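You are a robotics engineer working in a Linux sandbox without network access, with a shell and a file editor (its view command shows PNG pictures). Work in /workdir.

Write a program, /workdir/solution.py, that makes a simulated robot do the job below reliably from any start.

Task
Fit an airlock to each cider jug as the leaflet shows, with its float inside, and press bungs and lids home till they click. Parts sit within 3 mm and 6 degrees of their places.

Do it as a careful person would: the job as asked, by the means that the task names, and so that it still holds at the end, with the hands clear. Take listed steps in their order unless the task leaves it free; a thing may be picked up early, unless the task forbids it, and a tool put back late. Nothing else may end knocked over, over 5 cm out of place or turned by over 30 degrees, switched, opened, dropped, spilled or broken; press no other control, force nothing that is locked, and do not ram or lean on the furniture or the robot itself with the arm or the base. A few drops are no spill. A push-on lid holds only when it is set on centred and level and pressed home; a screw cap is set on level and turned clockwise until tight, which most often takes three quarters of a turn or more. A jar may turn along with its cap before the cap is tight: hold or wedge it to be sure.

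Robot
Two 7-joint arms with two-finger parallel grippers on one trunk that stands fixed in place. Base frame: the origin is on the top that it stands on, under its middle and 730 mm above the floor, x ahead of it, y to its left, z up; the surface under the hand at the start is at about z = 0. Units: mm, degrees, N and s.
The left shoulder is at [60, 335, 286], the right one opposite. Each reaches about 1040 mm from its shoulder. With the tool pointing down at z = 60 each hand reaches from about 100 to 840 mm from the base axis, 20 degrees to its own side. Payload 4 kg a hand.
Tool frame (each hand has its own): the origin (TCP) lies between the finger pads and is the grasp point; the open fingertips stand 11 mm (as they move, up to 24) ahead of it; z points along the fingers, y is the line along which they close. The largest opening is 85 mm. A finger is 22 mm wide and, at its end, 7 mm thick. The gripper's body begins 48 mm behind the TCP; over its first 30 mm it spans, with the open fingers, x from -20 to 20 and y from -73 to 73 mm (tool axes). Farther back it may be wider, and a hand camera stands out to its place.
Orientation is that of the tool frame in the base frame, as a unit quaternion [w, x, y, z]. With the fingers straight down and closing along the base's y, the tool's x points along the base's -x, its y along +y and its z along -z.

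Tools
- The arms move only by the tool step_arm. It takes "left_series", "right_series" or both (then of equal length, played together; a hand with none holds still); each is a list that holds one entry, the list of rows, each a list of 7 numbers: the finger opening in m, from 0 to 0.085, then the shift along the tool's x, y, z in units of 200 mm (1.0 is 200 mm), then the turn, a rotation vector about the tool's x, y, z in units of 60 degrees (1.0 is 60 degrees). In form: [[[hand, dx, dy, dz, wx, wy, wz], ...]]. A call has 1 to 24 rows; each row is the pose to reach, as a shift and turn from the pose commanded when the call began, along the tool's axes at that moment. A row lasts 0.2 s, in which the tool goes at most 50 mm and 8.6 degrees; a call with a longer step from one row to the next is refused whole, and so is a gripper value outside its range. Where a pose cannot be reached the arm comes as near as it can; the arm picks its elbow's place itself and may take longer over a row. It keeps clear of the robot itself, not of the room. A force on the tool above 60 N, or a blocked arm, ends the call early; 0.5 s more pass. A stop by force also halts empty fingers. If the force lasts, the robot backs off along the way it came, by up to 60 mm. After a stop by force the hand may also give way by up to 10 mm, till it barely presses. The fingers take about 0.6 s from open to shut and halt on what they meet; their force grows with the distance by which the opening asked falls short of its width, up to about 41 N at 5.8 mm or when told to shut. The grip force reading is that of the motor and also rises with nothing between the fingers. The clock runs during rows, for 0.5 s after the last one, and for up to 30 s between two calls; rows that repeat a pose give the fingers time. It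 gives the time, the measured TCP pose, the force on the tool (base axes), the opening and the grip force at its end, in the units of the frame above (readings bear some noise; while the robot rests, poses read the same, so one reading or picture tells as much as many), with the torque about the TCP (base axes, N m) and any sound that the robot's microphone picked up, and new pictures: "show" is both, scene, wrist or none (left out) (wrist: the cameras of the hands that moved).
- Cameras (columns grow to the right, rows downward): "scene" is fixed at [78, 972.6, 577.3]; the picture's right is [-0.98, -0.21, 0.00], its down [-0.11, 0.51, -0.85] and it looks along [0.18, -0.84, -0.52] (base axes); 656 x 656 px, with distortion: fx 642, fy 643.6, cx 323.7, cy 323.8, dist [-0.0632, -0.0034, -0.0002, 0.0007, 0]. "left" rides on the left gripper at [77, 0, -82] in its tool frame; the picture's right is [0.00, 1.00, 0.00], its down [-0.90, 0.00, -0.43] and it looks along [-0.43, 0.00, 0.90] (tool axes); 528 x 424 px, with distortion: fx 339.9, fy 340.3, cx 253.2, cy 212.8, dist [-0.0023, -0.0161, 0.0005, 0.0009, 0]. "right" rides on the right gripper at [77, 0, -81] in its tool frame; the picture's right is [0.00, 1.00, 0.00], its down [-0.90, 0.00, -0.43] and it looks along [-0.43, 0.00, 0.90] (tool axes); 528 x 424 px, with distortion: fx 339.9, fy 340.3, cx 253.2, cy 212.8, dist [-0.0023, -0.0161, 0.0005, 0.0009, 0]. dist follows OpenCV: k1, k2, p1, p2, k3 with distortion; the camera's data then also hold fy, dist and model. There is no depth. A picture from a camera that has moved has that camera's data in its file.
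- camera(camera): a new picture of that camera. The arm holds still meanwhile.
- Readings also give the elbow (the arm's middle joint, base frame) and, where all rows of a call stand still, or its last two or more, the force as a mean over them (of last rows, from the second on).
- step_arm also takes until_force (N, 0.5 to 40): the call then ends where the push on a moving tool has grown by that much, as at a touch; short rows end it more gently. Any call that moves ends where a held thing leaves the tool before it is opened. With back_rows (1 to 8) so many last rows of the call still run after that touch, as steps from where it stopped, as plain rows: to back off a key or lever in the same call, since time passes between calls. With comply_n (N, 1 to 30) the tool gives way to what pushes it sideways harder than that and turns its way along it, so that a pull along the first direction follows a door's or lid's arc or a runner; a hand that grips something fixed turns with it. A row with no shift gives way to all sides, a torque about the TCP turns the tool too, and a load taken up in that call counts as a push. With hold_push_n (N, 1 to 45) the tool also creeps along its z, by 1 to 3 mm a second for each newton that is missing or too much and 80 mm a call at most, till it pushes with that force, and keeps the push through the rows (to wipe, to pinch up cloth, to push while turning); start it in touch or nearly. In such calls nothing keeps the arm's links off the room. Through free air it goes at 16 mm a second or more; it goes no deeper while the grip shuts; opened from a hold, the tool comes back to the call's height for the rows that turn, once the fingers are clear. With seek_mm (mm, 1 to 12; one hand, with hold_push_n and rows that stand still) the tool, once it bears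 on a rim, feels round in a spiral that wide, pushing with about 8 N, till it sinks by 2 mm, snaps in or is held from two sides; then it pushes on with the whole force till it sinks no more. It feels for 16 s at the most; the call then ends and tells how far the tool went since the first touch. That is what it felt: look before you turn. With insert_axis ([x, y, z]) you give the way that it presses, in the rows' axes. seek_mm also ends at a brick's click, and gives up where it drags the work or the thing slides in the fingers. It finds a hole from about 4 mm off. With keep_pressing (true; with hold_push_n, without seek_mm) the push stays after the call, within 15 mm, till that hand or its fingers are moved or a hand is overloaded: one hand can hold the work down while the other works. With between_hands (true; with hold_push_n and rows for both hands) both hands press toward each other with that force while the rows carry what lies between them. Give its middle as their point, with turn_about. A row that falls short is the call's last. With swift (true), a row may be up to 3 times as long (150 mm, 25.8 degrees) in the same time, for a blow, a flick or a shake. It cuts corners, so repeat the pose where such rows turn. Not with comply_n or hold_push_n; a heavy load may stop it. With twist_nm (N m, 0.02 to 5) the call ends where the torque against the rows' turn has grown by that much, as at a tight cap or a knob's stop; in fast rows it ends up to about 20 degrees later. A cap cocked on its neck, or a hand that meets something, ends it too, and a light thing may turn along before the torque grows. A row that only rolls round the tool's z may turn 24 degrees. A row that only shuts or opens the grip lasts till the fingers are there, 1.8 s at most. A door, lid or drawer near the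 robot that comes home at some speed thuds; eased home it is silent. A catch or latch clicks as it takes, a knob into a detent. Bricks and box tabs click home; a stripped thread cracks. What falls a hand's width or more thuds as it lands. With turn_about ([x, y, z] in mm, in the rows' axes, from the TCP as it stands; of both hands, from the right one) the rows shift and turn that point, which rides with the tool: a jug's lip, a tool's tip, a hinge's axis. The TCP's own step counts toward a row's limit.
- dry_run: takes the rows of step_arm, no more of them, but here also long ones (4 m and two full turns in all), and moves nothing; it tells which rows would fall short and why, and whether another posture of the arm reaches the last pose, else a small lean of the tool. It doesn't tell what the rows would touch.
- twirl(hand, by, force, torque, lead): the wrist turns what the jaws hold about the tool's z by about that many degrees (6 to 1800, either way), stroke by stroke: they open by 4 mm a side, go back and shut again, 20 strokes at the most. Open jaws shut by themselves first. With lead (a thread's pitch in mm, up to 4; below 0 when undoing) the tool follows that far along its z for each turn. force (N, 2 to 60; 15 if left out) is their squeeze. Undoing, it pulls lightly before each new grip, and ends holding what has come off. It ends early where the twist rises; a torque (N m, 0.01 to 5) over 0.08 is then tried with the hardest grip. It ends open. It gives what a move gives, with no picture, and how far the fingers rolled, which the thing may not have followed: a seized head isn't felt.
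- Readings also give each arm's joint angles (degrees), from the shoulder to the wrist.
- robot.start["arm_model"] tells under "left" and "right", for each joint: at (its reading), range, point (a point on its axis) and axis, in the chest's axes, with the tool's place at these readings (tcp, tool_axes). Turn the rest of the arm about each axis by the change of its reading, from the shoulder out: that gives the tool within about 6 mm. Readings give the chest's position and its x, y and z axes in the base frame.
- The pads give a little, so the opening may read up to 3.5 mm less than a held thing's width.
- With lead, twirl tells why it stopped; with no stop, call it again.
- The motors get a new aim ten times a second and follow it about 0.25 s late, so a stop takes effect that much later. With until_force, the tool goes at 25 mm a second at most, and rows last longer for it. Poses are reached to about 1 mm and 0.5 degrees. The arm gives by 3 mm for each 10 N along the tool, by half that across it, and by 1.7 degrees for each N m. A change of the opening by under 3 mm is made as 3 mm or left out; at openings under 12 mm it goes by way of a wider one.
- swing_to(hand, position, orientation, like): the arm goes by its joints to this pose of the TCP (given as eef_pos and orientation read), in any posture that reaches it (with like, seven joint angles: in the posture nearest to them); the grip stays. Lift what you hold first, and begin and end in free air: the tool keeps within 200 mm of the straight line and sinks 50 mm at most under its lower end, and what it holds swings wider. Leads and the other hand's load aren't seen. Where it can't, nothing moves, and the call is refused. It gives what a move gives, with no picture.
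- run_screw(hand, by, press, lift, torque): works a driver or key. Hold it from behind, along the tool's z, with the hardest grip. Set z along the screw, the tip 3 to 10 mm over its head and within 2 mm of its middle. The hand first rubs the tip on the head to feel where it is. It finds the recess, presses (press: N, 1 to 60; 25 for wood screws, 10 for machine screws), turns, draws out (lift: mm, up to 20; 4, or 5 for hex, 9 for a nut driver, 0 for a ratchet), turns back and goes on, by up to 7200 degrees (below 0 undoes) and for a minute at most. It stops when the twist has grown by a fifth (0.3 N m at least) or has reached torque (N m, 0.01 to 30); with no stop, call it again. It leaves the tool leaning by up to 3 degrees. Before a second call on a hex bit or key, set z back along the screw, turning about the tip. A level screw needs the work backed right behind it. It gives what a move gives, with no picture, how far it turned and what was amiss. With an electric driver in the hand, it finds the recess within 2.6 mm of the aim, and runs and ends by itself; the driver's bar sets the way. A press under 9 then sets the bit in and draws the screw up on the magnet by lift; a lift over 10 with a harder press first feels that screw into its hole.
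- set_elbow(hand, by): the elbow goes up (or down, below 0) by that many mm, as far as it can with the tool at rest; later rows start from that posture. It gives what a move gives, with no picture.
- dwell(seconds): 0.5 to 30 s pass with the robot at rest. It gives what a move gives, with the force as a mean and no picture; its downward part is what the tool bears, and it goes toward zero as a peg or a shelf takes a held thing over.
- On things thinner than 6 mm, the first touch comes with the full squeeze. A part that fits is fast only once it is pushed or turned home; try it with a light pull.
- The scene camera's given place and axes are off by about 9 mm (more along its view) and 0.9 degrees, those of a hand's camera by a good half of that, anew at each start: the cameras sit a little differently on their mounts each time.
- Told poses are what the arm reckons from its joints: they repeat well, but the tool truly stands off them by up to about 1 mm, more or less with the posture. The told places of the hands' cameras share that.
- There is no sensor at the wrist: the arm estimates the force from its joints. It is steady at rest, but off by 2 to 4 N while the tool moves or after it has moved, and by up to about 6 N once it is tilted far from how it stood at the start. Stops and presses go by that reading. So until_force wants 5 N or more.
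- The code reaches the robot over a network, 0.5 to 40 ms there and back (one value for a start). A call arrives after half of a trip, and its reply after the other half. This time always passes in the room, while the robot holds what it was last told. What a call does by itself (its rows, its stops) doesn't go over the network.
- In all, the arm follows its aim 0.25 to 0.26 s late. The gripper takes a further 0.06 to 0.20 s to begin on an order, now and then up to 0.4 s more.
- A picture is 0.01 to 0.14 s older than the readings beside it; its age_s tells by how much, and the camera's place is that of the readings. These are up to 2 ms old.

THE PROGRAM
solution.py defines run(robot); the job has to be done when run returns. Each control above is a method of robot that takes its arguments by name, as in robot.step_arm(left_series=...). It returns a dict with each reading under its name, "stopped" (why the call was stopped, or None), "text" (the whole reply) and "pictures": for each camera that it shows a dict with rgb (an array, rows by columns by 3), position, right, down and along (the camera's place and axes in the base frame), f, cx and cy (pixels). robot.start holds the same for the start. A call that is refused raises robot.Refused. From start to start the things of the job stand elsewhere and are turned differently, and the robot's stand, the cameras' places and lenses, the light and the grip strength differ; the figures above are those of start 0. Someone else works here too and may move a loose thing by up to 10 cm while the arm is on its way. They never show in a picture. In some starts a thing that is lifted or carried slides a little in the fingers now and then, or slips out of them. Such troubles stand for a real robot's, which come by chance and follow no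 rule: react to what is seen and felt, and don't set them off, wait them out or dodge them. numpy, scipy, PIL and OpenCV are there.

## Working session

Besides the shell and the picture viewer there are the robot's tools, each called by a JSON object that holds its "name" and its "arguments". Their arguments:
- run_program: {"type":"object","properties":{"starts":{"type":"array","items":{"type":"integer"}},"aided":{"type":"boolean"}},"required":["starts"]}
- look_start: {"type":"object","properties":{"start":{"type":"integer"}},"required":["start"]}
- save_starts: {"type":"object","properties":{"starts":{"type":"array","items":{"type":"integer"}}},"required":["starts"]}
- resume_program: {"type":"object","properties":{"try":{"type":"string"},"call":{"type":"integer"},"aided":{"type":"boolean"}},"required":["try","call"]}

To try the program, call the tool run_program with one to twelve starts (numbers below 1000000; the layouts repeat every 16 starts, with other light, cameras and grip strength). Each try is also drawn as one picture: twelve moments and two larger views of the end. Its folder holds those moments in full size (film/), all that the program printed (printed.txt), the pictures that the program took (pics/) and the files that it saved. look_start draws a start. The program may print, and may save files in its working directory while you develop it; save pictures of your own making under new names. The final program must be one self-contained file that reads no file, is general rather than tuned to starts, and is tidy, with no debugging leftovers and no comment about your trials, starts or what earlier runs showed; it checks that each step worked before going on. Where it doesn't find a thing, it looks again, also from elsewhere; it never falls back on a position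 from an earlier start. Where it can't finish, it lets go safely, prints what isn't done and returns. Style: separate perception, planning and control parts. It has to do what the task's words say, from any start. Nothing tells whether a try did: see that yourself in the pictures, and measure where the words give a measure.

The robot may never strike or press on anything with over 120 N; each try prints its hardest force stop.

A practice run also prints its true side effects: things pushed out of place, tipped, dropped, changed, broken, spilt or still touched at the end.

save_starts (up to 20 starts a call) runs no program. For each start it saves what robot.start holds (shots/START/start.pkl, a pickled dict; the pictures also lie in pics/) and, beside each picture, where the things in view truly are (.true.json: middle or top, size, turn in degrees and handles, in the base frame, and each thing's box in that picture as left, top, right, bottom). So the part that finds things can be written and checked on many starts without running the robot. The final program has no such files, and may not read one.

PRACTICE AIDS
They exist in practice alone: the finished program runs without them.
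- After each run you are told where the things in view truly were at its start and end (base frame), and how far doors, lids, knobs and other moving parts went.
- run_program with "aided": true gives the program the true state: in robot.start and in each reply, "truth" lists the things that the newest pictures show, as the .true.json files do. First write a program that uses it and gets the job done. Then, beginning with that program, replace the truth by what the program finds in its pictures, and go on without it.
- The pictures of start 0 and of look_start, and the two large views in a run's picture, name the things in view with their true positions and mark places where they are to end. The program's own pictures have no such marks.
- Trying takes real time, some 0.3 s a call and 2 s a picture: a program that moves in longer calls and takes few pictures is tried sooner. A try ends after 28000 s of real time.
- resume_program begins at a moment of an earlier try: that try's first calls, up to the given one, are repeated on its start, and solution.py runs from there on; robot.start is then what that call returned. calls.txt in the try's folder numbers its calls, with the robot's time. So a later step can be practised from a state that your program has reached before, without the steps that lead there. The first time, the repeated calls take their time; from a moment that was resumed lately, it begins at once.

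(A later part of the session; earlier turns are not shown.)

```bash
        """Look over the whole table with both hands, and learn how their cameras sit."""
        everything = []
        for arm in reversed(self.arms.values()):
            views = self.views_from(arm, survey_postures(arm.side))
            arm.mount = calibrate(views)
            for view in views:
                view.mount = arm.mount
            everything += views
        self.world.update(everything)

    def look_around(self, place, close=False):
        """Look at a place from several sides, and take in what is there now."""
        distance, tilts, half = (240, (25, 50), 110) if close else (380, (0, 20, 35), 240)
        place = vec(*place[:2], 20)
        arms = [self.holder] if self.holder else self.arms.values()
        plans = {arm: plan_looks_around(self.room(arm.side), place, distance, tilts, arm.opening)
                 for arm in arms}
        arm = max(plans, key=lambda arm: (len(plans[arm]), -length(arm.tool.p - place)))
        if len(plans[arm]) >= 2:
            self.world.update(self.views_from(arm, plans[arm]), place[0] + vec(-half, half),
                              place[1] + vec(-half, half))
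        for part in self.world.loose:
            part.inspected |= close and length((part.middle - place)[:2]) < 40

    def check_hold(self, arm, views):
        """Measure how the part lies in the fingers."""
        name = arm.held.model.name
        if arm.grip_force < 6:
            arm.let_go()
            raise Setback(f"the {name} isn't in the hand", arm.tool.p)
        seen = find_in_hand(arm.held, views)
        if seen is None:
            self.set_down(arm)
            raise Setback(f"the {name} lay askew in the hand", arm.tool.p)
        arm.held = seen

    def grip(self, arm, part, grasp, pick, slack):
        """Go to a part, look once more at how it lies, and close the fingers on it."""
        arm.set_opening(pick.opening)
        self.go(arm, backed_off(pick.tool))
        seen = refit(part, [arm.look()], slack, self.room(arm.side, but=part).things)
        if seen is None:
            raise Setback(f"the {part.model.name} isn't where it was", part.middle)
        tool = pick.tool.turned(turn_onto(part.pose.z, seen.pose.z), part.middle)
        tool = tool.shifted(seen.middle - part.middle)
        if arm.approach(tool) and length(arm.tool.p - tool.p) > 2.5:
            arm.move(backed_off(tool), 10)
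            raise Setback(f"the hand met something on its way to the {part.model.name}", part.middle)
        arm.take(part.model, grasp)

    def fetch(self, shape):
        plan = plan_errand(self.world, shape, self.room)
        if plan is None:
            raise Setback(f"no {shape.name} can be taken", self.world.loose_parts(shape)[0].middle)
        errand, pick = plan
        arm, part = self.arms[errand.side], errand.part
        tilt = 0.0 if abs(part.pose.z[2]) > 0.999 else 1.5
        self.grip(arm, part, errand.grasp, pick, (2.5, 2.5, 0.3, tilt, tilt, 3))
        self.world.loose.remove(part)
        self.bound_for = errand.jug
        arm.move(lifted(arm.tool, part), 8)
        self.check_hold(arm, [arm.look()])

    def deliver(self, arm):
        """Set the held part in; where the grasp doesn't allow it, arrange for another one."""
        shape, room = arm.held.model, self.room(arm.side).carrying([])
        jugs = sorted(self.world.open_jugs(shape), key=lambda jug: jug != self.bound_for)
        for jug in jugs:
            place = plan_place(room, self.world.seated(shape, jug), arm.grasp)
            if place:
                self.set_in(arm, jug, place.tool)
                return
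        taker, seat = self.arms[OTHER[arm.side]], self.world.seated(shape, jugs[0])
        offer = plan_offer(room.carrying(arm.load), arm.held, arm.opening,
                           self.room_among(taker, None, []), seat)
        if offer:
            self.hand_over(arm, offer.tool, taker, seat)
        else:
            self.set_down(arm)

    def hand_over(self, giver, offer, taker, seat):
        self.go(giver, offer)
        self.check_hold(giver, [giver.look()])
        part = Thing(giver.held.model, giver.tool @ giver.held.pose)
        taking = plan_taking(self.room_among(taker, None, giver.posture.solids(giver.opening)),
                             part, seat)
        if taking is None:
            self.set_down(giver)
            return
        self.grip(taker, part, *taking, (2, 2, 2, 1.5, 1.5, 1.5))
        if taker.grip_force < 6:
            taker.let_go()
            taker.move(backed_off(taker.tool), 10)
            raise Setback("the other hand didn't get hold of the part")
        giver.let_go()
        giver.move(backed_off(giver.tool), 8)
        self.check_hold(taker, [taker.look()])

    def set_down(self, arm):
        """Lay the held part on a free spot of the table."""
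        spot = plan_set_down(self.room(arm.side), arm.opening)
        if spot is None:
            raise Setback("there is no free spot on the table")
        self.go(arm, backed_off(spot.tool))
        arm.approach(spot.tool)
        part = Thing(arm.held.model, arm.tool @ arm.held.pose)
        arm.let_go()
        arm.move(backed_off(arm.tool), 10)
        self.world.loose.append(part)

    def close_looks(self, arm, hover, point, count):
        tools = plan_close_looks(self.room(arm.side), hover, point, arm.opening)[:count]
        views = []
        for tool in tools or [hover]:
            if views:
                arm.move(tool)
            else:
                self.go(arm, tool)
            views.append(arm.look())
        return views

    def set_in(self, arm, jug, release):
        shape = arm.held.model
        handling, nominal = HANDLING[shape], self.world.seated(shape, jug).pose.p
        mouth = vec(*nominal[:2], handling.mouth_z)
        views = self.close_looks(arm, hover_over(release, shape, arm.grasp), mouth, 2)
        self.check_hold(arm, views)
        seat = self.world.find_seat(shape, jug, views)
        if seat is None:
            raise Setback("the jug isn't where it was", nominal)
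        clicks = arm.clicks
        self.lower(arm, release, seat)
        arm.let_go()
        arm.move(arm.tool.shifted(BACK_OFF * Z), 8)
        top = seat + shape.height * Z
        if not self.world.find_seated(shape, jug, self.close_looks(arm, arm.tool, top, 1)):
            raise Setback(f"the {shape.name} isn't in its seat", nominal)
        self.world.fitted.append((shape, jug))
        if handling.loose and arm.clicks == clicks:
            self.unpressed.append((shape, jug))

    def lower(self, arm, release, seat):
        """Bring the held part down into its seat, trying to the sides where it lands on a rim."""
        shape = arm.held.model
        handling = HANDLING[shape]
        upright = turn_onto((release @ arm.held.pose).z, Z) @ release.R
        home = Pose(seat - upright @ arm.held.pose.p, upright)
        mouth = handling.mouth_z - SEAT_Z[shape]
        deepest = release_height(shape, arm.grasp) - SEAT_Z[shape]
        aim = deepest - 1.5 * (deepest <= handling.loose)
        arm.move(home.shifted((mouth + HOVER) * Z))
        for offset in search_pattern(handling.play):
            if arm.approach(home.shifted(offset + (mouth + 3) * Z)):
                break
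            arm.move(home.shifted(offset + aim * Z), 0.6 if shape is LID else 1.5, touch=6)
            height = arm.tool.p[2] - home.p[2]
            if deepest + 2 < height < mouth - 4 and shape is not FLOAT:
                arm.move(home.shifted(offset + aim * Z), 1.5, touch=16)
                height = arm.tool.p[2] - home.p[2]
            if height < deepest + 2.5:
                return
            arm.move(home.shifted(offset + (mouth + 10) * Z), 5)
        arm.move(home.shifted((mouth + HOVER) * Z), 8)
        raise Setback(f"the {shape.name} didn't go in")

    def press_home(self, shape, jug):
        seat = self.world.seated(shape, jug)
        press = min((plan_press(self.room(side), seat) for side in SIDES), key=cost_of)
        if press is None:
            raise Setback(f"no hand can press the {shape.name}")
        arm = self.arms[press.posture.side]
        arm.set_opening(0)
        self.go(arm, press.tool.shifted(HOVER * Z))
        arm.move(press.tool.shifted(6 * Z), 5, touch=9)
        if not arm.press(press.tool):
            raise Setback(f"the {shape.name} didn't click", seat.pose.p)
        self.unpressed.remove((shape, jug))
E
cat >> dev/src/40_planning.py <<'E'


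def search_pattern(step):
    """Offsets to try in turn: none, then a ring one step out, then one two steps out."""
    return [ZERO] + [radius * step * heading(yaw) for radius, yaws in (
        (1, (0, 180, 90, 270)), (1.5, (45, 225, 135, 315)), (2.2, (0, 180, 90, 270))) for yaw in yaws]
E
cat > dev/src/60_task.py <<'E'
# ======================================================================================
# The task
# ======================================================================================

SEARCH_SPOTS = [vec(x, y, 0) for y in range(-500, 751, 250) for x in (200, 450)]
MOST_STEPS = 30
MOST_SETBACKS = 10


def search(worker, is_found, near):
    """Look over the table spot by spot, the nearest first, till what is missing is found."""
    for spot in sorted(SEARCH_SPOTS, key=lambda spot: length((spot - near)[:2])):
        if is_found():
            break
        worker.look_around(spot)
    return is_found()


def advance(worker, shape, last_seen):
    """Take the next step towards giving each jug a part of this shape. False if there is none."""
    world = worker.world
    unclear = [part for part in world.loose_parts(shape)
               if part.pose.z[2] < 0.98 and not part.inspected]
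    if worker.holder:
        worker.deliver(worker.holder)
    elif worker.unpressed:
        worker.press_home(*worker.unpressed[0])
    elif unclear:
        worker.look_around(unclear[0].middle, close=True)
    elif world.loose_parts(shape):
        worker.fetch(shape)
    else:
        return search(worker, lambda: bool(world.loose_parts(shape)), last_seen)
    return True


def recover(worker, shape, place):
    """After a setback: find out what the hands hold, and what is now at its place."""
    world = worker.world
    for arm in worker.arms.values():
        arm.play()
        if arm.held and arm.grip_force < 6:
            arm.let_go()
    if place is not None:
        views = worker.look_around(place)
        for jug in world.open_jugs(shape):
            if views and world.find_seated(shape, jug, views):
                worker.note_fitted(shape, jug)


def fit_all(worker, shape):
    """One step of the leaflet: a part of this shape for each jug. True if that was done."""
    world, trouble, setbacks = worker.world, None, 0
    last_seen = world.props["carrier"].pose.p
    for _ in range(MOST_STEPS):
        if not world.open_jugs(shape) and not worker.unpressed:
            return True
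        try:
            if trouble:
                place, trouble = trouble.place, None
                recover(worker, shape, place)
            elif not advance(worker, shape, last_seen):
                print(f"No further {shape.name} was found.")
                return False
        except Setback as setback:
            print(f"Setback: {setback}.")
            trouble, setbacks = setback, setbacks + 1
            last_seen = last_seen if setback.place is None else setback.place
            if setbacks > MOST_SETBACKS:
                return False
    return False


def stand_clear(worker):
    """Lay down what a hand still holds, and take both arms out of the way."""
    for arm in sorted(worker.arms.values(), key=lambda arm: arm.held is None):
        try:
            if arm.held:
                worker.set_down(arm)
            worker.park(arm)
        except Setback as setback:
            print(f"The {arm.side} arm stays where it is: {setback}.")


def report(worker):
    missing = [f"{len(worker.world.open_jugs(shape))} x {shape.name}" for shape in ORDER
               if worker.world.open_jugs(shape)]
    missing += [f"the click of a {shape.name}" for shape, _ in worker.unpressed]
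    print(f"Not done: {', '.join(missing)}." if missing else "All three airlocks are fitted.")


def run(robot):
    worker = Worker(robot)
    world = worker.world
    try:
        worker.survey()
        if search(worker, lambda: world.is_known, vec(350, 200, 0)):
            for shape in ORDER:
                if not fit_all(worker, shape):
                    break
    except Setback as setback:
        print(f"Setback: {setback}.")
    stand_clear(worker)
    report(worker)
E
python - <<'E'
p='/workdir/dev/src/50_control.py'; s=open(p).read()
s=s.replace('''        if len(plans[arm]) >= 2:
            self.world.update(self.views_from(arm, plans[arm]), place[0] + vec(-half, half),
                              place[1] + vec(-half, half))
        for part in self.world.loose:
            part.inspected |= close and length((part.middle - place)[:2]) < 40
''','''        views = self.views_from(arm, plans[arm])
        if len(views) >= 2:
            self.world.update(views, place[0] + vec(-half, half), place[1] + vec(-half, half))
        for part in self.world.loose:
            part.inspected |= bool(close and length((part.middle - place)[:2]) < 40)
        return views
''')
s=s.replace('''        self.world.fitted.append((shape, jug))
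        if handling.loose and arm.clicks == clicks:
            self.unpressed.append((shape, jug))
''','''        self.note_fitted(shape, jug, clicked=arm.clicks > clicks)

    def note_fitted(self, shape, jug, clicked=False):
        self.world.fitted.append((shape, jug))
        if HANDLING[shape].loose and not clicked:
            self.unpressed.append((shape, jug))
''')
open(p,'w').write(s)
E
cat > dev/src/90_dev.py <<'E'
# ---------------- dev tail (never in the final file) ----------------
import pickle as _pk, time as _tm, traceback as _tb
np.set_printoptions(precision=1, suppress=True, linewidth=220)
_NAMES={'bung':'bored bung','body':'airlock body','float':'airlock float','lid':'airlock lid','carrier':'cider carrier'}
_S=dict(t=0,truth=[],calls=0,views=[],events=[],cpu=0)
def _log(*a): print('[%5.1f #%d v%d]'%(_S['t'],_S['calls'],len(_S['views'])-1),*a,flush=True)
def _true(name,p,axis=None):
    T=[t for t in _S['truth'] if t['name']==_NAMES[name]]
    if not T: return ''
    t=min(T,key=lambda t:length(p-vec(*t['centre']))); d=p-vec(*t['centre'])
    return 'err %s tilt %s'%(d,t['tilt']) if length(d)<25 else 'true? %s t%s'%(t['centre'],t['tilt'])
def _desc(t): return 'None' if t is None else '%s %s t%.1f s%.2f %s'%(t.model.name,t.middle,angle_between(t.pose.z,Z),t.score,_true(t.model.name,t.middle))
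def _wrap(owner,name,after=None,before=None):
    g=globals(); f=g[name] if owner is None else getattr(owner,name)
    def w(*a,**k):
        if before: before(*a,**k)
        r=f(*a,**k)
        if after: after(r,*a,**k)
        return r
    if owner is None: g[name]=w
    else: setattr(owner,name,w)
def _read(r,arm,reply):
    _S['t']=reply['time']; _S['calls']+=reply is not arm.robot.start; _S['arm']=arm
    if reply.get('truth') and reply.get('pictures'): _S['truth']=reply['truth']
    if reply.get('pictures') and reply is not arm.robot.start: _S['pic']=reply['pictures'].get(arm.side)
    if reply.get('heard'): _log('   heard',reply['heard'],'f',arm.force)
    if reply.get('stopped'): _log('   stopped',reply['stopped'][:(52 if 'as much as was asked' in reply['stopped'] else 400)],arm.tool.p,'f',arm.force,'w',arm.opening,arm.grip_force)
_wrap(Arm,'read',_read)
def _look(v,arm):
    pic=dict(_S['pic']); pic['rgb']=cv2.imencode('.png',np.asarray(pic['rgb']))[1].tobytes()
    v.n=len(_S['views'])
    _S['views'].append(dict(pic=pic,p=arm.tool.p,w=arm.opening,side=arm.side,truth=_S['truth'],t=_S['t'],held=arm.held and (arm.held.model.name,arm.held.pose.p,arm.held.pose.R)))
_wrap(Arm,'look',_look)
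def _swing(r,arm,goal):
    if np.abs(arm.posture.joints-goal.joints).max()>6: _log('   POSTURE',goal.joints,arm.posture.joints)
_wrap(Arm,'swing',_swing)
def _pack(t): return t and (t.model.name,t.pose.p,t.pose.R,t.score)
def _state(w): return dict(props=[_pack(t) for t in w.props.values()],loose=[_pack(t) for t in w.loose],fitted=[(s.name,j) for s,j in w.fitted])
def _ev(kind,views,**k): _S['events'].append(dict(kind=kind,views=[v.n for v in views],world=_state(_S['worker'].world),**k))
def _upd(r,w,views,*a):
    _log('update props',{n:(t.pose.p[:2].round().tolist(),round(t.score,2)) for n,t in w.props.items()})
    print('     ',' | '.join('%s %s t%d %.2f'%(t.model.name,t.middle.round().astype(int),angle_between(t.pose.z,Z),t.score) for t in w.loose))
_wrap(World,'update',_upd,lambda w,views,*a:_ev('update',views,xy=a))
_refit0=refit
def refit(part,views,slack,screens,limit=5.0):
    r=_refit0(part,views,slack,screens,limit)
    seen=r or best_fit(part.model,[part.pose],views,slack,6,pivot=part.model.middle,screens=screens)
    _log('   refit','' if r else 'FAIL',_desc(seen),'moved',seen.middle-part.middle,'col %.2f'%colour_share(seen,views,screens))
    _ev('refit',views,part=_pack(part),slack=slack,seen=_pack(seen),ok=bool(r)); return r
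def _inhand(r,held,views):
    if r is None: _log('   inhand FAIL')
    else:
        tool=views[-1].tool; t=Thing(r.model,tool@r.pose)
        _log('   inhand s%.2f'%r.score,'d',r.middle-held.middle,'turn %.1f'%angle_between(r.pose.z,held.pose.z),'tilt %.1f'%angle_between(t.pose.z,Z),_true(r.model.name,t.middle),'w',views[-1].opening,_S['arm'].grip_force)
    _ev('inhand',views,part=_pack(held),seen=_pack(r))
_wrap(None,'find_in_hand',_inhand)
_wrap(World,'find_seat',lambda r,w,sh,jug,views:_log('   seat',r,'vs nominal',r is not None and r-w.seated(sh,jug).pose.p))
def _errand(r,*a):
    if r: e,p=r; _log('ERRAND',e.part.model.name,e.part.middle,'t%d'%angle_between(e.part.pose.z,Z),e.side,'jug',e.jug,'cost %.2f lean %d tilt %d open+%d'%(e.cost,round(e.grasp.lean),angle_between(p.tool.z,-Z),p.opening-e.grasp.width),p.posture.joints.round())
_wrap(None,'plan_errand',_errand)
for _n in ('hand_over','set_down'): _wrap(Worker,_n,None,lambda *a,_n=_n:_log(_n.upper()))
_wrap(Worker,'look_around',None,lambda w,place,close=False:_log('LOOK AROUND',place,close))
_wrap(Worker,'lower',lambda r,w,arm,release,seat:_log('   lowered: foot',(arm.tool@arm.held.pose).p-seat,'f',arm.force,arm.posture.joints.round()))
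_wrap(Arm,'press',lambda r,arm,top:_log('   pressed',arm.side,r,'top',top.p))
_run0=run
_W0=Worker.__init__
def _init(self,robot): _W0(self,robot); _S['worker']=self
Worker.__init__=_init
def run(robot):
    try: _run0(robot)
    except Exception: _tb.print_exc(); print(_tb.format_exc())
    finally:
        w=_S['worker']; _log('END cpu %.0f'%_tm.process_time())
        _pk.dump(dict(views=_S['views'],events=_S['events'],mounts={s:(a.mount.p,a.mount.R) for s,a in w.arms.items()}),open('log.pkl','wb'))
E
cat > dev/build.py <<'E'
import glob,sys
fs=sorted(glob.glob('/workdir/dev/src/[0-8]*.py'))
if len(sys.argv)>1: fs.append('/workdir/dev/src/90_dev.py')
fs+=sys.argv[2:]
open('/workdir/solution.py','w').write('\n\n'.join(open(f).read().strip('\n')+'\n' for f in fs))
E
sed -i 's/props=find_props(V)/props=find_props(Plan(V,TABLE_X,TABLE_Y))/; s/find_parts(sh,P,known)/find_parts(sh,P,solids_of(known))/' dev/t17.py
sed -i 's/        if p.pose.z\[2\]>.99: p.pose=.*/        p.pose=at_rest(p,solids_of(w.props.values())).pose/; s/        if isinstance(t.model,Prop): w.props\[n\]=t/        if isinstance(t.model,Prop): t.pose=t.pose.shifted(-p[2]*Z); w.props[n]=t/' dev/t19.py
python dev/build.py dev && python -c "import solution" && python -m pyflakes solution.py 2>&1 | head
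export OMP_NUM_THREADS=1 OPENBLAS_NUM_THREADS=1
(timeout 550 python dev/t19.py 0 1 2 3 4 5 6 > dev/o1.txt 2>&1 &) ; timeout 550 python dev/t19.py 7 8 9 10 11 12 > dev/o2.txt 2>&1; sleep 20; cat dev/o1.txt dev/o2.txt | grep -v "t  0.*lean  *-*[12]*0 .*r1 \[.*r2 \[" | sed 's/looks.*r2/r2/; s/array//' | cut -c1-250
```

```text
python3.13: No module named pyflakes
[-61.26   5.6    0.    78.02   0.    96.38   1.26] 1.530555893832145e-13 2.0399493967905296e-16 1.1457157353758233e-13
[0.0, 0.0, 0.0, 0.15, 0.0, 0.0, 0.0]
[-61.26   5.6    0.    78.02  -0.    96.38   1.26] 1.530555893832145e-13 3.3306690738754696e-16 1.1457157353758233e-13
[0.0, 0.0, 0.0, 0.29, 0.0, 0.06, 0.0]
start16
  body  t 90 left  jug-100 cost 6.14 (g 0.85 p 0.29) lean  105 tilt 21 open+18  1.5s r1 [295, 158] OFFER (0.06, ([ 13.,   5.,   0., 106., -59.,  68., 100.])) 0.4s take 0.15 [ 19.   3.   0.  82. -28.  84.  71.] | place 0.06 drop 0 r2 [460, 277] 0.0s
start17
  body  t 89 left  jug-100 cost 1.25 (g 0.70 p 0.38) lean   60 tilt 30 open+18  2.2s r1 [275, 400, 151] | place 0.25 drop 0 r2 [151, 400, 293] 0.1s
  body  t 90 left  jug 100 cost 6.38 (g 0.70 p 0.68) lean  120 tilt 30 open+18  1.6s r1 [338, 327] OFFER (0.06, ([  3.,  -7.,   0., 108., -42.,  70., 132.])) 0.1s take 0.32 [ 32.  -8.   0. 125. -76.  33. -95.] | place 0.11 drop 0 r2 [408, 297] 0.1s
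start18
  bung  t 61 left  jug-100 cost 0.97 (g 0.70 p 0.09) lean   60 tilt  1 open+18  1.9s r1 [255, 144] | place 0.19 drop 1 r2 [199, 253] 0.1s press ('left', 0.06)
  lid   t 25 left  jug 100 cost 0.43 (g 0.27 p 0.11) lean   10 tilt 15 open+18  0.1s r1 [272, 160] | place 0.09 drop 1 r2 [160, 273] 0.1s press ('left', 0.01)
start19
  bung  t 65 left  jug-100 cost 0.96 (g 0.69 p 0.19) lean   45 tilt 21 open+18  0.7s r1 [215, 163] | place 0.18 drop 1 r2 [163, 216] 0.1s press ('left', 0.05)
  body  t 89 left  jug 100 cost 6.06 (g 0.70 p 0.36) lean  120 tilt 30 open+18  1.4s r1 [295, 152] OFFER (0.06, ([  3.,  -7.,   0., 108., -42.,  70., 132.])) 0.1s take 0.32 [ 32.  -8.   0. 125. -76.  33. -95.] | place 0.11 drop 0 r2 [408, 317] 0.1s
   NO PLAN float [(([444., 458.,  11.]), 89.99999999999932)]
start20
  lid   t 24 right jug-100 cost 0.35 (g 0.00 p 0.19) lean    0 tilt 24 open+18  0.0s r1 [430, 154] | place 0.08 drop 1 r2 [154, 312] 0.1s press ('right', 0.01)
start21
  lid   t 24 left  jug-100 cost 0.42 (g 0.27 p 0.12) lean   10 tilt 14 open+18  0.1s r1 [273, 160] | place 0.07 drop 1 r2 [160, 273] 0.1s press ('left', 0.01)
start22
  bung  t 64 left  jug-100 cost 0.93 (g 0.69 p 0.16) lean   45 tilt 19 open+18  0.7s r1 [215, 164] | place 0.17 drop 1 r2 [164, 216] 0.1s press ('left', 0.06)
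   NO PLAN body [(([373., 344.,  17.]), 90.00000000000631)]
[-61.26   5.6    0.    78.02   0.    96.38   1.26] 1.530555893832145e-13 2.0399493967905296e-16 1.1457157353758233e-13
[0.0, 0.0, 0.0, 0.15, 0.0, 0.0, 0.0]
[-61.26   5.6    0.    78.02  -0.    96.38   1.26] 1.530555893832145e-13 3.3306690738754696e-16 1.1457157353758233e-13
[0.0, 0.0, 0.0, 0.29, 0.0, 0.06, 0.0]
start23
  bung  t 64 right jug 100 cost 0.95 (g 0.54 p 0.29) lean   30 tilt 34 open+18  0.7s r1 [430, 154] | place 0.15 drop 1 r2 [184, 237] 0.1s press ('right', 0.05)
  body  t 90 left  jug 100 cost 2.69 (g 1.27 p 0.93) lean   75 tilt 26 open+8  6.7s r1 [430, 187] | place 0.51 drop 1 r2 [222, 244] 0.1s
  body  t 90 left  jug-100 cost 6.22 (g 0.82 p 0.40) lean  120 tilt 36 open+18  3.0s r1 [339, 215] OFFER (0.09, ([ 11.,  10.,   0.,  82., -29.,  95., 103.])) 0.0s take 0.45 [  24.   -3.    0.  133. -103.   47.  -76.] | place 0.14 drop 0 r2 [405, 317]
  lid   t 26 right jug   0 cost 1.35 (g 0.76 p 0.49) lean   45 tilt 25 open+18  1.2s r1 [313, 159] | place 0.03 drop 1 r2 [159, 313] 0.1s press ('right', 0.05)
start25
  body  t 89 left  jug 100 cost 6.02 (g 0.85 p 0.17) lean -105 tilt 16 open+18  4.2s r1 [295, 160] OFFER (0.05, ([ -9.,   8.,   0., 104., -54.,  90., -49.])) 0.2s take 0.25 [  57.    1.    0.   88.    6.   59. -148.] | place 0.12 drop 0 r2 [460, 277]
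  body  t 90 left  jug-100 cost 6.17 (g 1.00 p 0.17) lean   90 tilt 14 open+18  1.8s r1 [160, 161] OFFER (0.09, ([66.,  9.,  0., 84., 28., 75., 20.])) 1.5s take 0.30 [ -5.   3.   0. 115. -63.  77. -57.] | place 0.10 drop 0 r2 [408, 277] 0.1s
start28
  float t 90 left  jug-100 cost 1.90 (g 1.42 p 0.14) lean   90 tilt  7 open+18  1.4s r1 [430, 191] | place 0.37 drop 38 r2 [276, 368] 0.1s
start29
   NO PLAN float [(([344., 596.,  11.]), 89.999999999999)]
start30
  bung  t 63 right jug   0 cost 1.09 (g 0.70 p 0.25) lean   60 tilt 20 open+18  3.6s r1 [430, 164] | place 0.09 drop 1 r2 [229, 233] 0.1s press ('right', 0.07)
  bung  t 66 right jug-100 cost 2.14 (g 1.00 p 1.08) lean   90 tilt 31 open+18  1.7s r1 [253, 271] | place 0.35 drop 1 r2 [271, 223] 0.1s press ('right', 0.09)
   NO PLAN float [(([451., 624.,  11.]), 89.99999999999997)]
start31
  bung  t 66 left  jug-100 cost 0.97 (g 0.69 p 0.19) lean   45 tilt 21 open+18  0.6s r1 [215, 163] | place 0.19 drop 1 r2 [163, 216] 0.1s press ('left', 0.05)
  body  t 90 left  jug-100 cost 6.18 (g 1.00 p 0.18) lean  -90 tilt 14 open+18  1.9s r1 [295, 161] OFFER (0.26, ([ -0.,   1.,   0., 100., -43.,  83., -64.])) 2.6s take 0.18 [ 43.   5.   0.  82. -17.  68.  12.] | place 0.05 drop 0 r2 [460, 277] 0.0s
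```

```bash
cd /workdir && wc -l dev/src/*.py && cat dev/src/00_head.py dev/src/10_geometry.py
```

```text
   16 dev/src/00_head.py
  358 dev/src/10_geometry.py
  316 dev/src/20_vision.py
  198 dev/src/30_scene.py
  116 dev/src/35_world.py
  597 dev/src/40_planning.py
  378 dev/src/50_control.py
  104 dev/src/60_task.py
   74 dev/src/90_dev.py
 2157 total
"""Fit an airlock to each of three cider jugs: bungs, then bodies, then floats, then lids.

The file has five parts: geometry, perception, planning, control and the task itself.
Lengths are in mm, angles in degrees and forces in N, in the robot's base frame.
"""
from copy import copy
from dataclasses import dataclass, field, replace
from functools import cache
from itertools import permutations, product

import cv2
import numpy as np
from scipy.ndimage import maximum_filter
from scipy.optimize import least_squares
from scipy.spatial.transform import Rotation

# ======================================================================================
# Geometry: poses, solids and the shapes of the things and of the hand
# ======================================================================================

X, Y, Z = np.eye(3)
ZERO = np.zeros(3)


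def vec(*values):
    return np.array(values, float)


def length(v):
    return np.sqrt(np.einsum("...i,...i", v, v))


def unit(v):
    return v / np.maximum(length(v), 1e-9)[..., None]


def angle_between(a, b):
    return float(np.degrees(np.arccos(np.clip(unit(a) @ unit(b), -1, 1))))


def rotation(rotvec):
    return Rotation.from_rotvec(rotvec, degrees=True).as_matrix()


def rotvec_of(matrix):
    return Rotation.from_matrix(matrix).as_rotvec(degrees=True)


def heading(degrees):
    """The level unit vector at this angle from the base's x."""
    return vec(np.cos(np.radians(degrees)), np.sin(np.radians(degrees)), 0)


def leaning(tilt, yaw):
    return np.cos(np.radians(tilt)) * Z + np.sin(np.radians(tilt)) * heading(yaw)


def axes_along(z, x_hint=None):
    """Axes (as columns) with this z, and x as near to the hint as it can be."""
    z = unit(z)
    if x_hint is None:
        x_hint = X if abs(z[0]) < 0.9 else Y
    x = unit(x_hint - z * (x_hint @ z))
    return np.stack([x, np.cross(z, x), z], axis=1)


def turn_onto(a, b):
    """The least rotation that takes direction a to direction b."""
    return rotation(unit(np.cross(a, b)) * angle_between(a, b))


@dataclass(frozen=True, eq=False)
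class Pose:
    p: np.ndarray
    R: np.ndarray = field(default_factory=lambda: np.eye(3))

    def __matmul__(self, other):
        return Pose(self.p + self.R @ other.p, self.R @ other.R)

    @property
    def z(self):
        return self.R[:, 2]

    def inverse(self):
        return Pose(-self.R.T @ self.p, self.R.T)

    def outer(self, points):
        """Points given in this frame, in the frame around it."""
        return points @ self.R.T + self.p

    def inner(self, points):
        """Points given in the frame around this one, in this frame."""
        return (points - self.p) @ self.R

    def shifted(self, shift):
        return Pose(self.p + shift, self.R)

    def turned(self, matrix, about):
        return Pose(about + matrix @ (self.p - about), matrix @ self.R)


def solid_distance(local, half, rounded):
    """How far points are from a box or a cylinder about the origin; below 0 inside it."""
    x, y, z = (np.abs(local[..., i]) - half[..., i] for i in range(3))
    x = np.where(rounded, length(local[..., :2]) - half[..., 0], x)
    y = np.where(rounded, -np.inf, y)
    outside = np.sqrt(sum(np.maximum(gap, 0) ** 2 for gap in (x, y, z)))
    return outside + np.minimum(np.maximum(np.maximum(x, y), z), 0)


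@dataclass(frozen=True, eq=False)
class Solid:
    """A box with these half sizes, or with round=True the cylinder about z within it."""
    pose: Pose
    half: np.ndarray
    round: bool = False

    def distance(self, points):
        return solid_distance(self.pose.inner(points), self.half, self.round)

    def entry(self, eye, rays):
        """How far each ray from the eye goes till it meets the solid (inf if it misses)."""
        normals, half = np.eye(3), self.half
        if self.round:
            normals = np.array([heading(a) for a in (0, 45, 90, 135)] + [Z])
            half = half[[0, 0, 0, 0, 2]]
        start = normals @ self.pose.inner(eye)
        slope = rays @ self.pose.R @ normals.T + 1e-12
        a, b = (-half - start) / slope, (half - start) / slope
        near, far = np.minimum(a, b).max(axis=-1), np.maximum(a, b).min(axis=-1)
        return np.where((near < far) & (far > 0), near, np.inf)

    def grown(self, margin):
        return replace(self, half=self.half + margin)

    def placed(self, pose):
        return replace(self, pose=pose @ self.pose)

    def skin(self, spacing):
        """Points all over the surface, about this far apart."""
        steps = [np.linspace(-1, 1, int(np.ceil(2 * h / spacing)) + 1) for h in self.half]
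        grid = np.stack(np.meshgrid(*steps), axis=-1).reshape(-1, 3)
        grid = grid[np.abs(grid).max(axis=1) == 1]
        if self.round:
            grid[:, :2] = unit(grid[:, :2]) * np.abs(grid[:, :2]).max(axis=1, keepdims=True)
        return self.pose.outer(grid * self.half)


def box(x, y, z):
    """The box that spans these three ranges."""
    spans = np.array([x, y, z], float)
    return Solid(Pose(spans.mean(axis=1)), np.ptp(spans, axis=1) / 2)


def cylinder(radius, z, x=0, y=0):
    return replace(box((x - radius, x + radius), (y - radius, y + radius), z), round=True)


def solids_of(things):
    return [solid for thing in things for solid in thing.solids]


def clearance(points, solids):
    """How far each point is from the nearest solid; below 0 inside one."""
    gaps = np.full(np.shape(points)[:-1], np.inf)
    for solid in solids:
        gaps = np.minimum(gaps, solid.distance(points))
    return gaps


def floor_height(place, solids):
    """The height of what a thing let down over this place would land on."""
    above = vec(*place[:2], 1000)
    return max([0.0] + [1000 - float(solid.entry(above, -Z)) for solid in solids])


@dataclass(frozen=True, eq=False)
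class Curves:
    """Points on the curves that a thing shows in a picture, with their directions.

    look is 0 where the curve parts two shades, 1 for a bright line and -1 for a dark one.
    """
    points: np.ndarray
    tangents: np.ndarray
    look: np.ndarray

    def __getitem__(self, index):
        return Curves(self.points[index], self.tangents[index], self.look[index])

    def seen_from(self, eye):
        return self


def joined(*curves):
    return Curves(*(np.concatenate([getattr(c, name) for c in curves])
                    for name in ("points", "tangents", "look")))


def line(a, b, spacing=2.5, look=0):
    a, b = vec(*a), vec(*b)
    n = max(1, round(length(b - a) / spacing))
    points = a + np.outer((np.arange(n) + 0.5) / n, b - a)
    return Curves(points, np.tile(unit(b - a), (n, 1)), np.full(n, look))


def ring(radius, z, x=0, y=0, spacing=2.5, look=0):
    a = np.linspace(0, 2 * np.pi, round(2 * np.pi * radius / spacing), endpoint=False)
    out = np.stack([np.cos(a), np.sin(a), 0 * a], axis=1)
    return Curves(vec(x, y, z) + radius * out, np.cross(Z, out), np.full(len(a), look))


def rectangle(x, y, z, spacing=6):
    corners = [(x[0], y[0], z), (x[1], y[0], z), (x[1], y[1], z), (x[0], y[1], z)]
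    return joined(*(line(corners[i - 1], corners[i], spacing) for i in range(4)))


@dataclass(frozen=True, eq=False)
class Shape:
    """A turned part. Its frame has the origin at its foot and z towards its top."""
    name: str
    profile: tuple      # corners of the outline, (radius, height), from the foot up
    marks: tuple = ()   # further rings: (radius, height, look, outward and upward facing)

    @property
    def height(self):
        return self.profile[-1][1]

    @property
    def radius(self):
        return max(r for r, _ in self.profile)

    @property
    def middle(self):
        return vec(0, 0, self.height / 2)

    @property
    def solids(self):
        """One cylinder for the wide top, and one for the narrow foot if there is one."""
        shoulder = min(h for r, h in self.profile if r == self.radius)
        top = cylinder(self.radius, (shoulder, self.height))
        if shoulder == 0:
            return (top,)
        return top, cylinder(max(r for r, h in self.profile if h < shoulder), (0, shoulder))

    def resting(self, place, axis):
        """The pose with this axis, its middle over the place and its lowest point level with it."""
        pose = Pose(-axis * self.height / 2, axes_along(axis))
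        return pose.shifted(place - self.lowest(pose) * Z)

    def lowest(self, pose):
        return pose.p[2] + min(h * pose.z[2] - r * length(pose.z[:2]) for r, h in self.profile)

    def seen_from(self, eye):
        """The outline, creases and marks that an eye at this place sees."""
        corners = np.array([(0, 0), *self.profile, (0, self.height)], float)
        sides = np.diff(corners, axis=0)
        normals = unit(sides[:, ::-1] * vec(1, -1))

        def facing(points, normal, least=0.05):
            outward = normal[0] * unit(points * vec(1, 1, 0)) + normal[1] * Z
            return np.sum(outward * unit(eye - points), axis=1) > least

        curves = []
        for (r, h), below, above in zip(corners[1:], normals, normals[1:]):
            if below[0] * above[1] > below[1] * above[0]:
                edge = ring(r, h)
                a, b = facing(edge.points, below), facing(edge.points, above)
                curves.append(edge[(a != b) | (a & (below @ above < 0.3))])
        for (r0, h0), (r1, h1), (out, up) in zip(corners, corners[1:], normals):
            grazing = (r0 + up / max(out, 1e-6) * (h0 - eye[2])) / max(length(eye[:2]), 1e-6)
            if abs(grazing) < 0.95:
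                for a in np.arctan2(eye[1], eye[0]) + vec(1, -1) * np.arccos(grazing):
                    way = heading(np.degrees(a))
                    curves.append(line(r0 * way + h0 * Z, r1 * way + h1 * Z))
        curves = joined(*curves)
        sight = curves.points[:, None] + (unit(eye - curves.points)[:, None]
                                          * vec(2, 4, 7, 11, 16, 23, 32, 45)[:, None])
        outline = np.interp(sight[..., 2], corners[1:-1, 1], corners[1:-1, 0], left=0, right=0)
        curves = [curves[~np.any(length(sight[..., :2]) < outline - 0.7, axis=1)]]
        for r, h, look, normal in self.marks:
            mark = ring(r, h, look=look)
            curves.append(mark[facing(mark.points, normal, 0.25)])
        return joined(*curves)


UP, DOWN, OUT = (0, 1), (0, -1), (1, 0)
BUNG = Shape("bung", ((12, 0), (14.2, 4), (14.2, 14), (19.3, 14), (19.3, 26), (18.5, 27)),
             ((4.75, 25.3, 0, UP), (4.75, 0, 0, DOWN), (19.3, 26, 0, OUT)))
BODY = Shape("body", ((3.2, 0), (4.5, 5), (4.5, 32.5), (16.5, 32.5), (16.5, 90)),
             ((15.6, 90, 1, UP), (16.5, 60, -1, OUT)))
FLOAT = Shape("float", ((10.5, 0), (10.5, 35), (9.5, 36)), ((9.3, 0, 0, DOWN),))
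LID = Shape("lid", ((19, 0), (19, 11), (18, 12)), ((19, 11, 0, OUT), (17.2, 0, 0, DOWN)))


@dataclass(frozen=True, eq=False)
class Prop:
    """A thing that stands on the table: the curves that it shows and the room it takes."""
    name: str
    curves: Curves
    solids: tuple

    def seen_from(self, eye):
        return self.curves


@dataclass(eq=False)
class Thing:
    """A shape or a prop at a place."""
    model: object
    pose: Pose
    score: float = 0.0          # how well the pictures bear it out
    inspected: bool = False     # whether it was seen from close by and from several sides

    @property
    def solids(self):
        return [solid.placed(self.pose) for solid in self.model.solids]

    @property
    def middle(self):
        return self.pose.outer(self.model.middle)


JUGS = (-100, 0, 100)       # along the carrier
PLANK_Z, NECK_Z = 124.5, 152.0
BOARD_Z, RACK_Z, RACKED_BODY_Z, BENCH_Z = 9.0, 45.0, 13.0, 110.0
LEAFLET_SLOPE = 60.0

CARRIER = Prop("carrier", joined(rectangle((-162, 162), (-30, 30), PLANK_Z),
                                 *(ring(24.25, PLANK_Z, x, spacing=4) for x in JUGS)),
               (box((-162, 162), (-52, 52), (0, 118)), box((-162, 162), (-30, 30), (0, PLANK_Z)),
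                *(cylinder(21, (0, NECK_Z), x) for x in JUGS)))
BOARD = Prop("board", rectangle((-85, 85), (-105, 105), BOARD_Z),
             (box((-85, 85), (-105, 105), (0, BOARD_Z)),))
RACK = Prop("rack", joined(rectangle((-75, 75), (-3, 88), RACK_Z), BOARD.curves,
                           *(ring(5.5, RACK_Z, *hole) for hole in ((-50, 65), (0, 20), (50, 65)))),
            (*BOARD.solids, box((-75, 75), (-3, 88), (0, RACK_Z))))
BENCH = Prop("bench", joined(line((0, 0, BENCH_Z), (200, 0, BENCH_Z), 5),
                             line((0, 0, BENCH_Z), (0, 250, BENCH_Z), 5)),
             (box((0, 800), (0, 800), (0, BENCH_Z)), box((30, 800), (150, 800), (0, 240))))
LEAFLET = Prop("leaflet", rectangle((-210, 210), (4, 304), 0),
               (box((-210, 210), (0, 306), (-170, 0)),))

# The hand, in its tool frame.

PAD_HALF_WIDTH = 11.0
WIDE_OPEN = 85.0
CAMERA_MOUNT = Pose(vec(76.85, 0, -81.4), rotation(-25.48 * Y) @ rotation(90 * Z))


def fingertip(opening):
    """How far the fingertips stand ahead of the TCP: the fingers swing on an arc."""
    return np.sqrt(57.15 ** 2 - (opening / 2 - 4.9) ** 2) - 32.5


def finger_solids(opening):
    h, tip = opening / 2, fingertip(opening)
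    solids = []
    for s in (1, -1):
        solids += [box((-11, 11), (s * h, s * (h + 7.5)), (tip - 38, tip)),
                   box((-9, 9), (s * (h + 7), s * (h + 13)), (tip - 40, tip - 6)),
                   box((-19.5, 19.5), (s * (h + 1), s * (h + 32)), (tip - 62, tip - 39))]
    return solids


def hand_solids(opening):
    span = max(opening / 2 + 32, 70)
    return finger_solids(opening) + [
        box((-20, 20), (-span, span), (-100, -48)),
        cylinder(41, (-200, -100)),
        box((35, 104), (-23, 23), (-128, -82)),
        box((35, 87), (-46, 46), (-180, -133)),
        box((-58, -33), (-19, 19), (-126, -86))]
```

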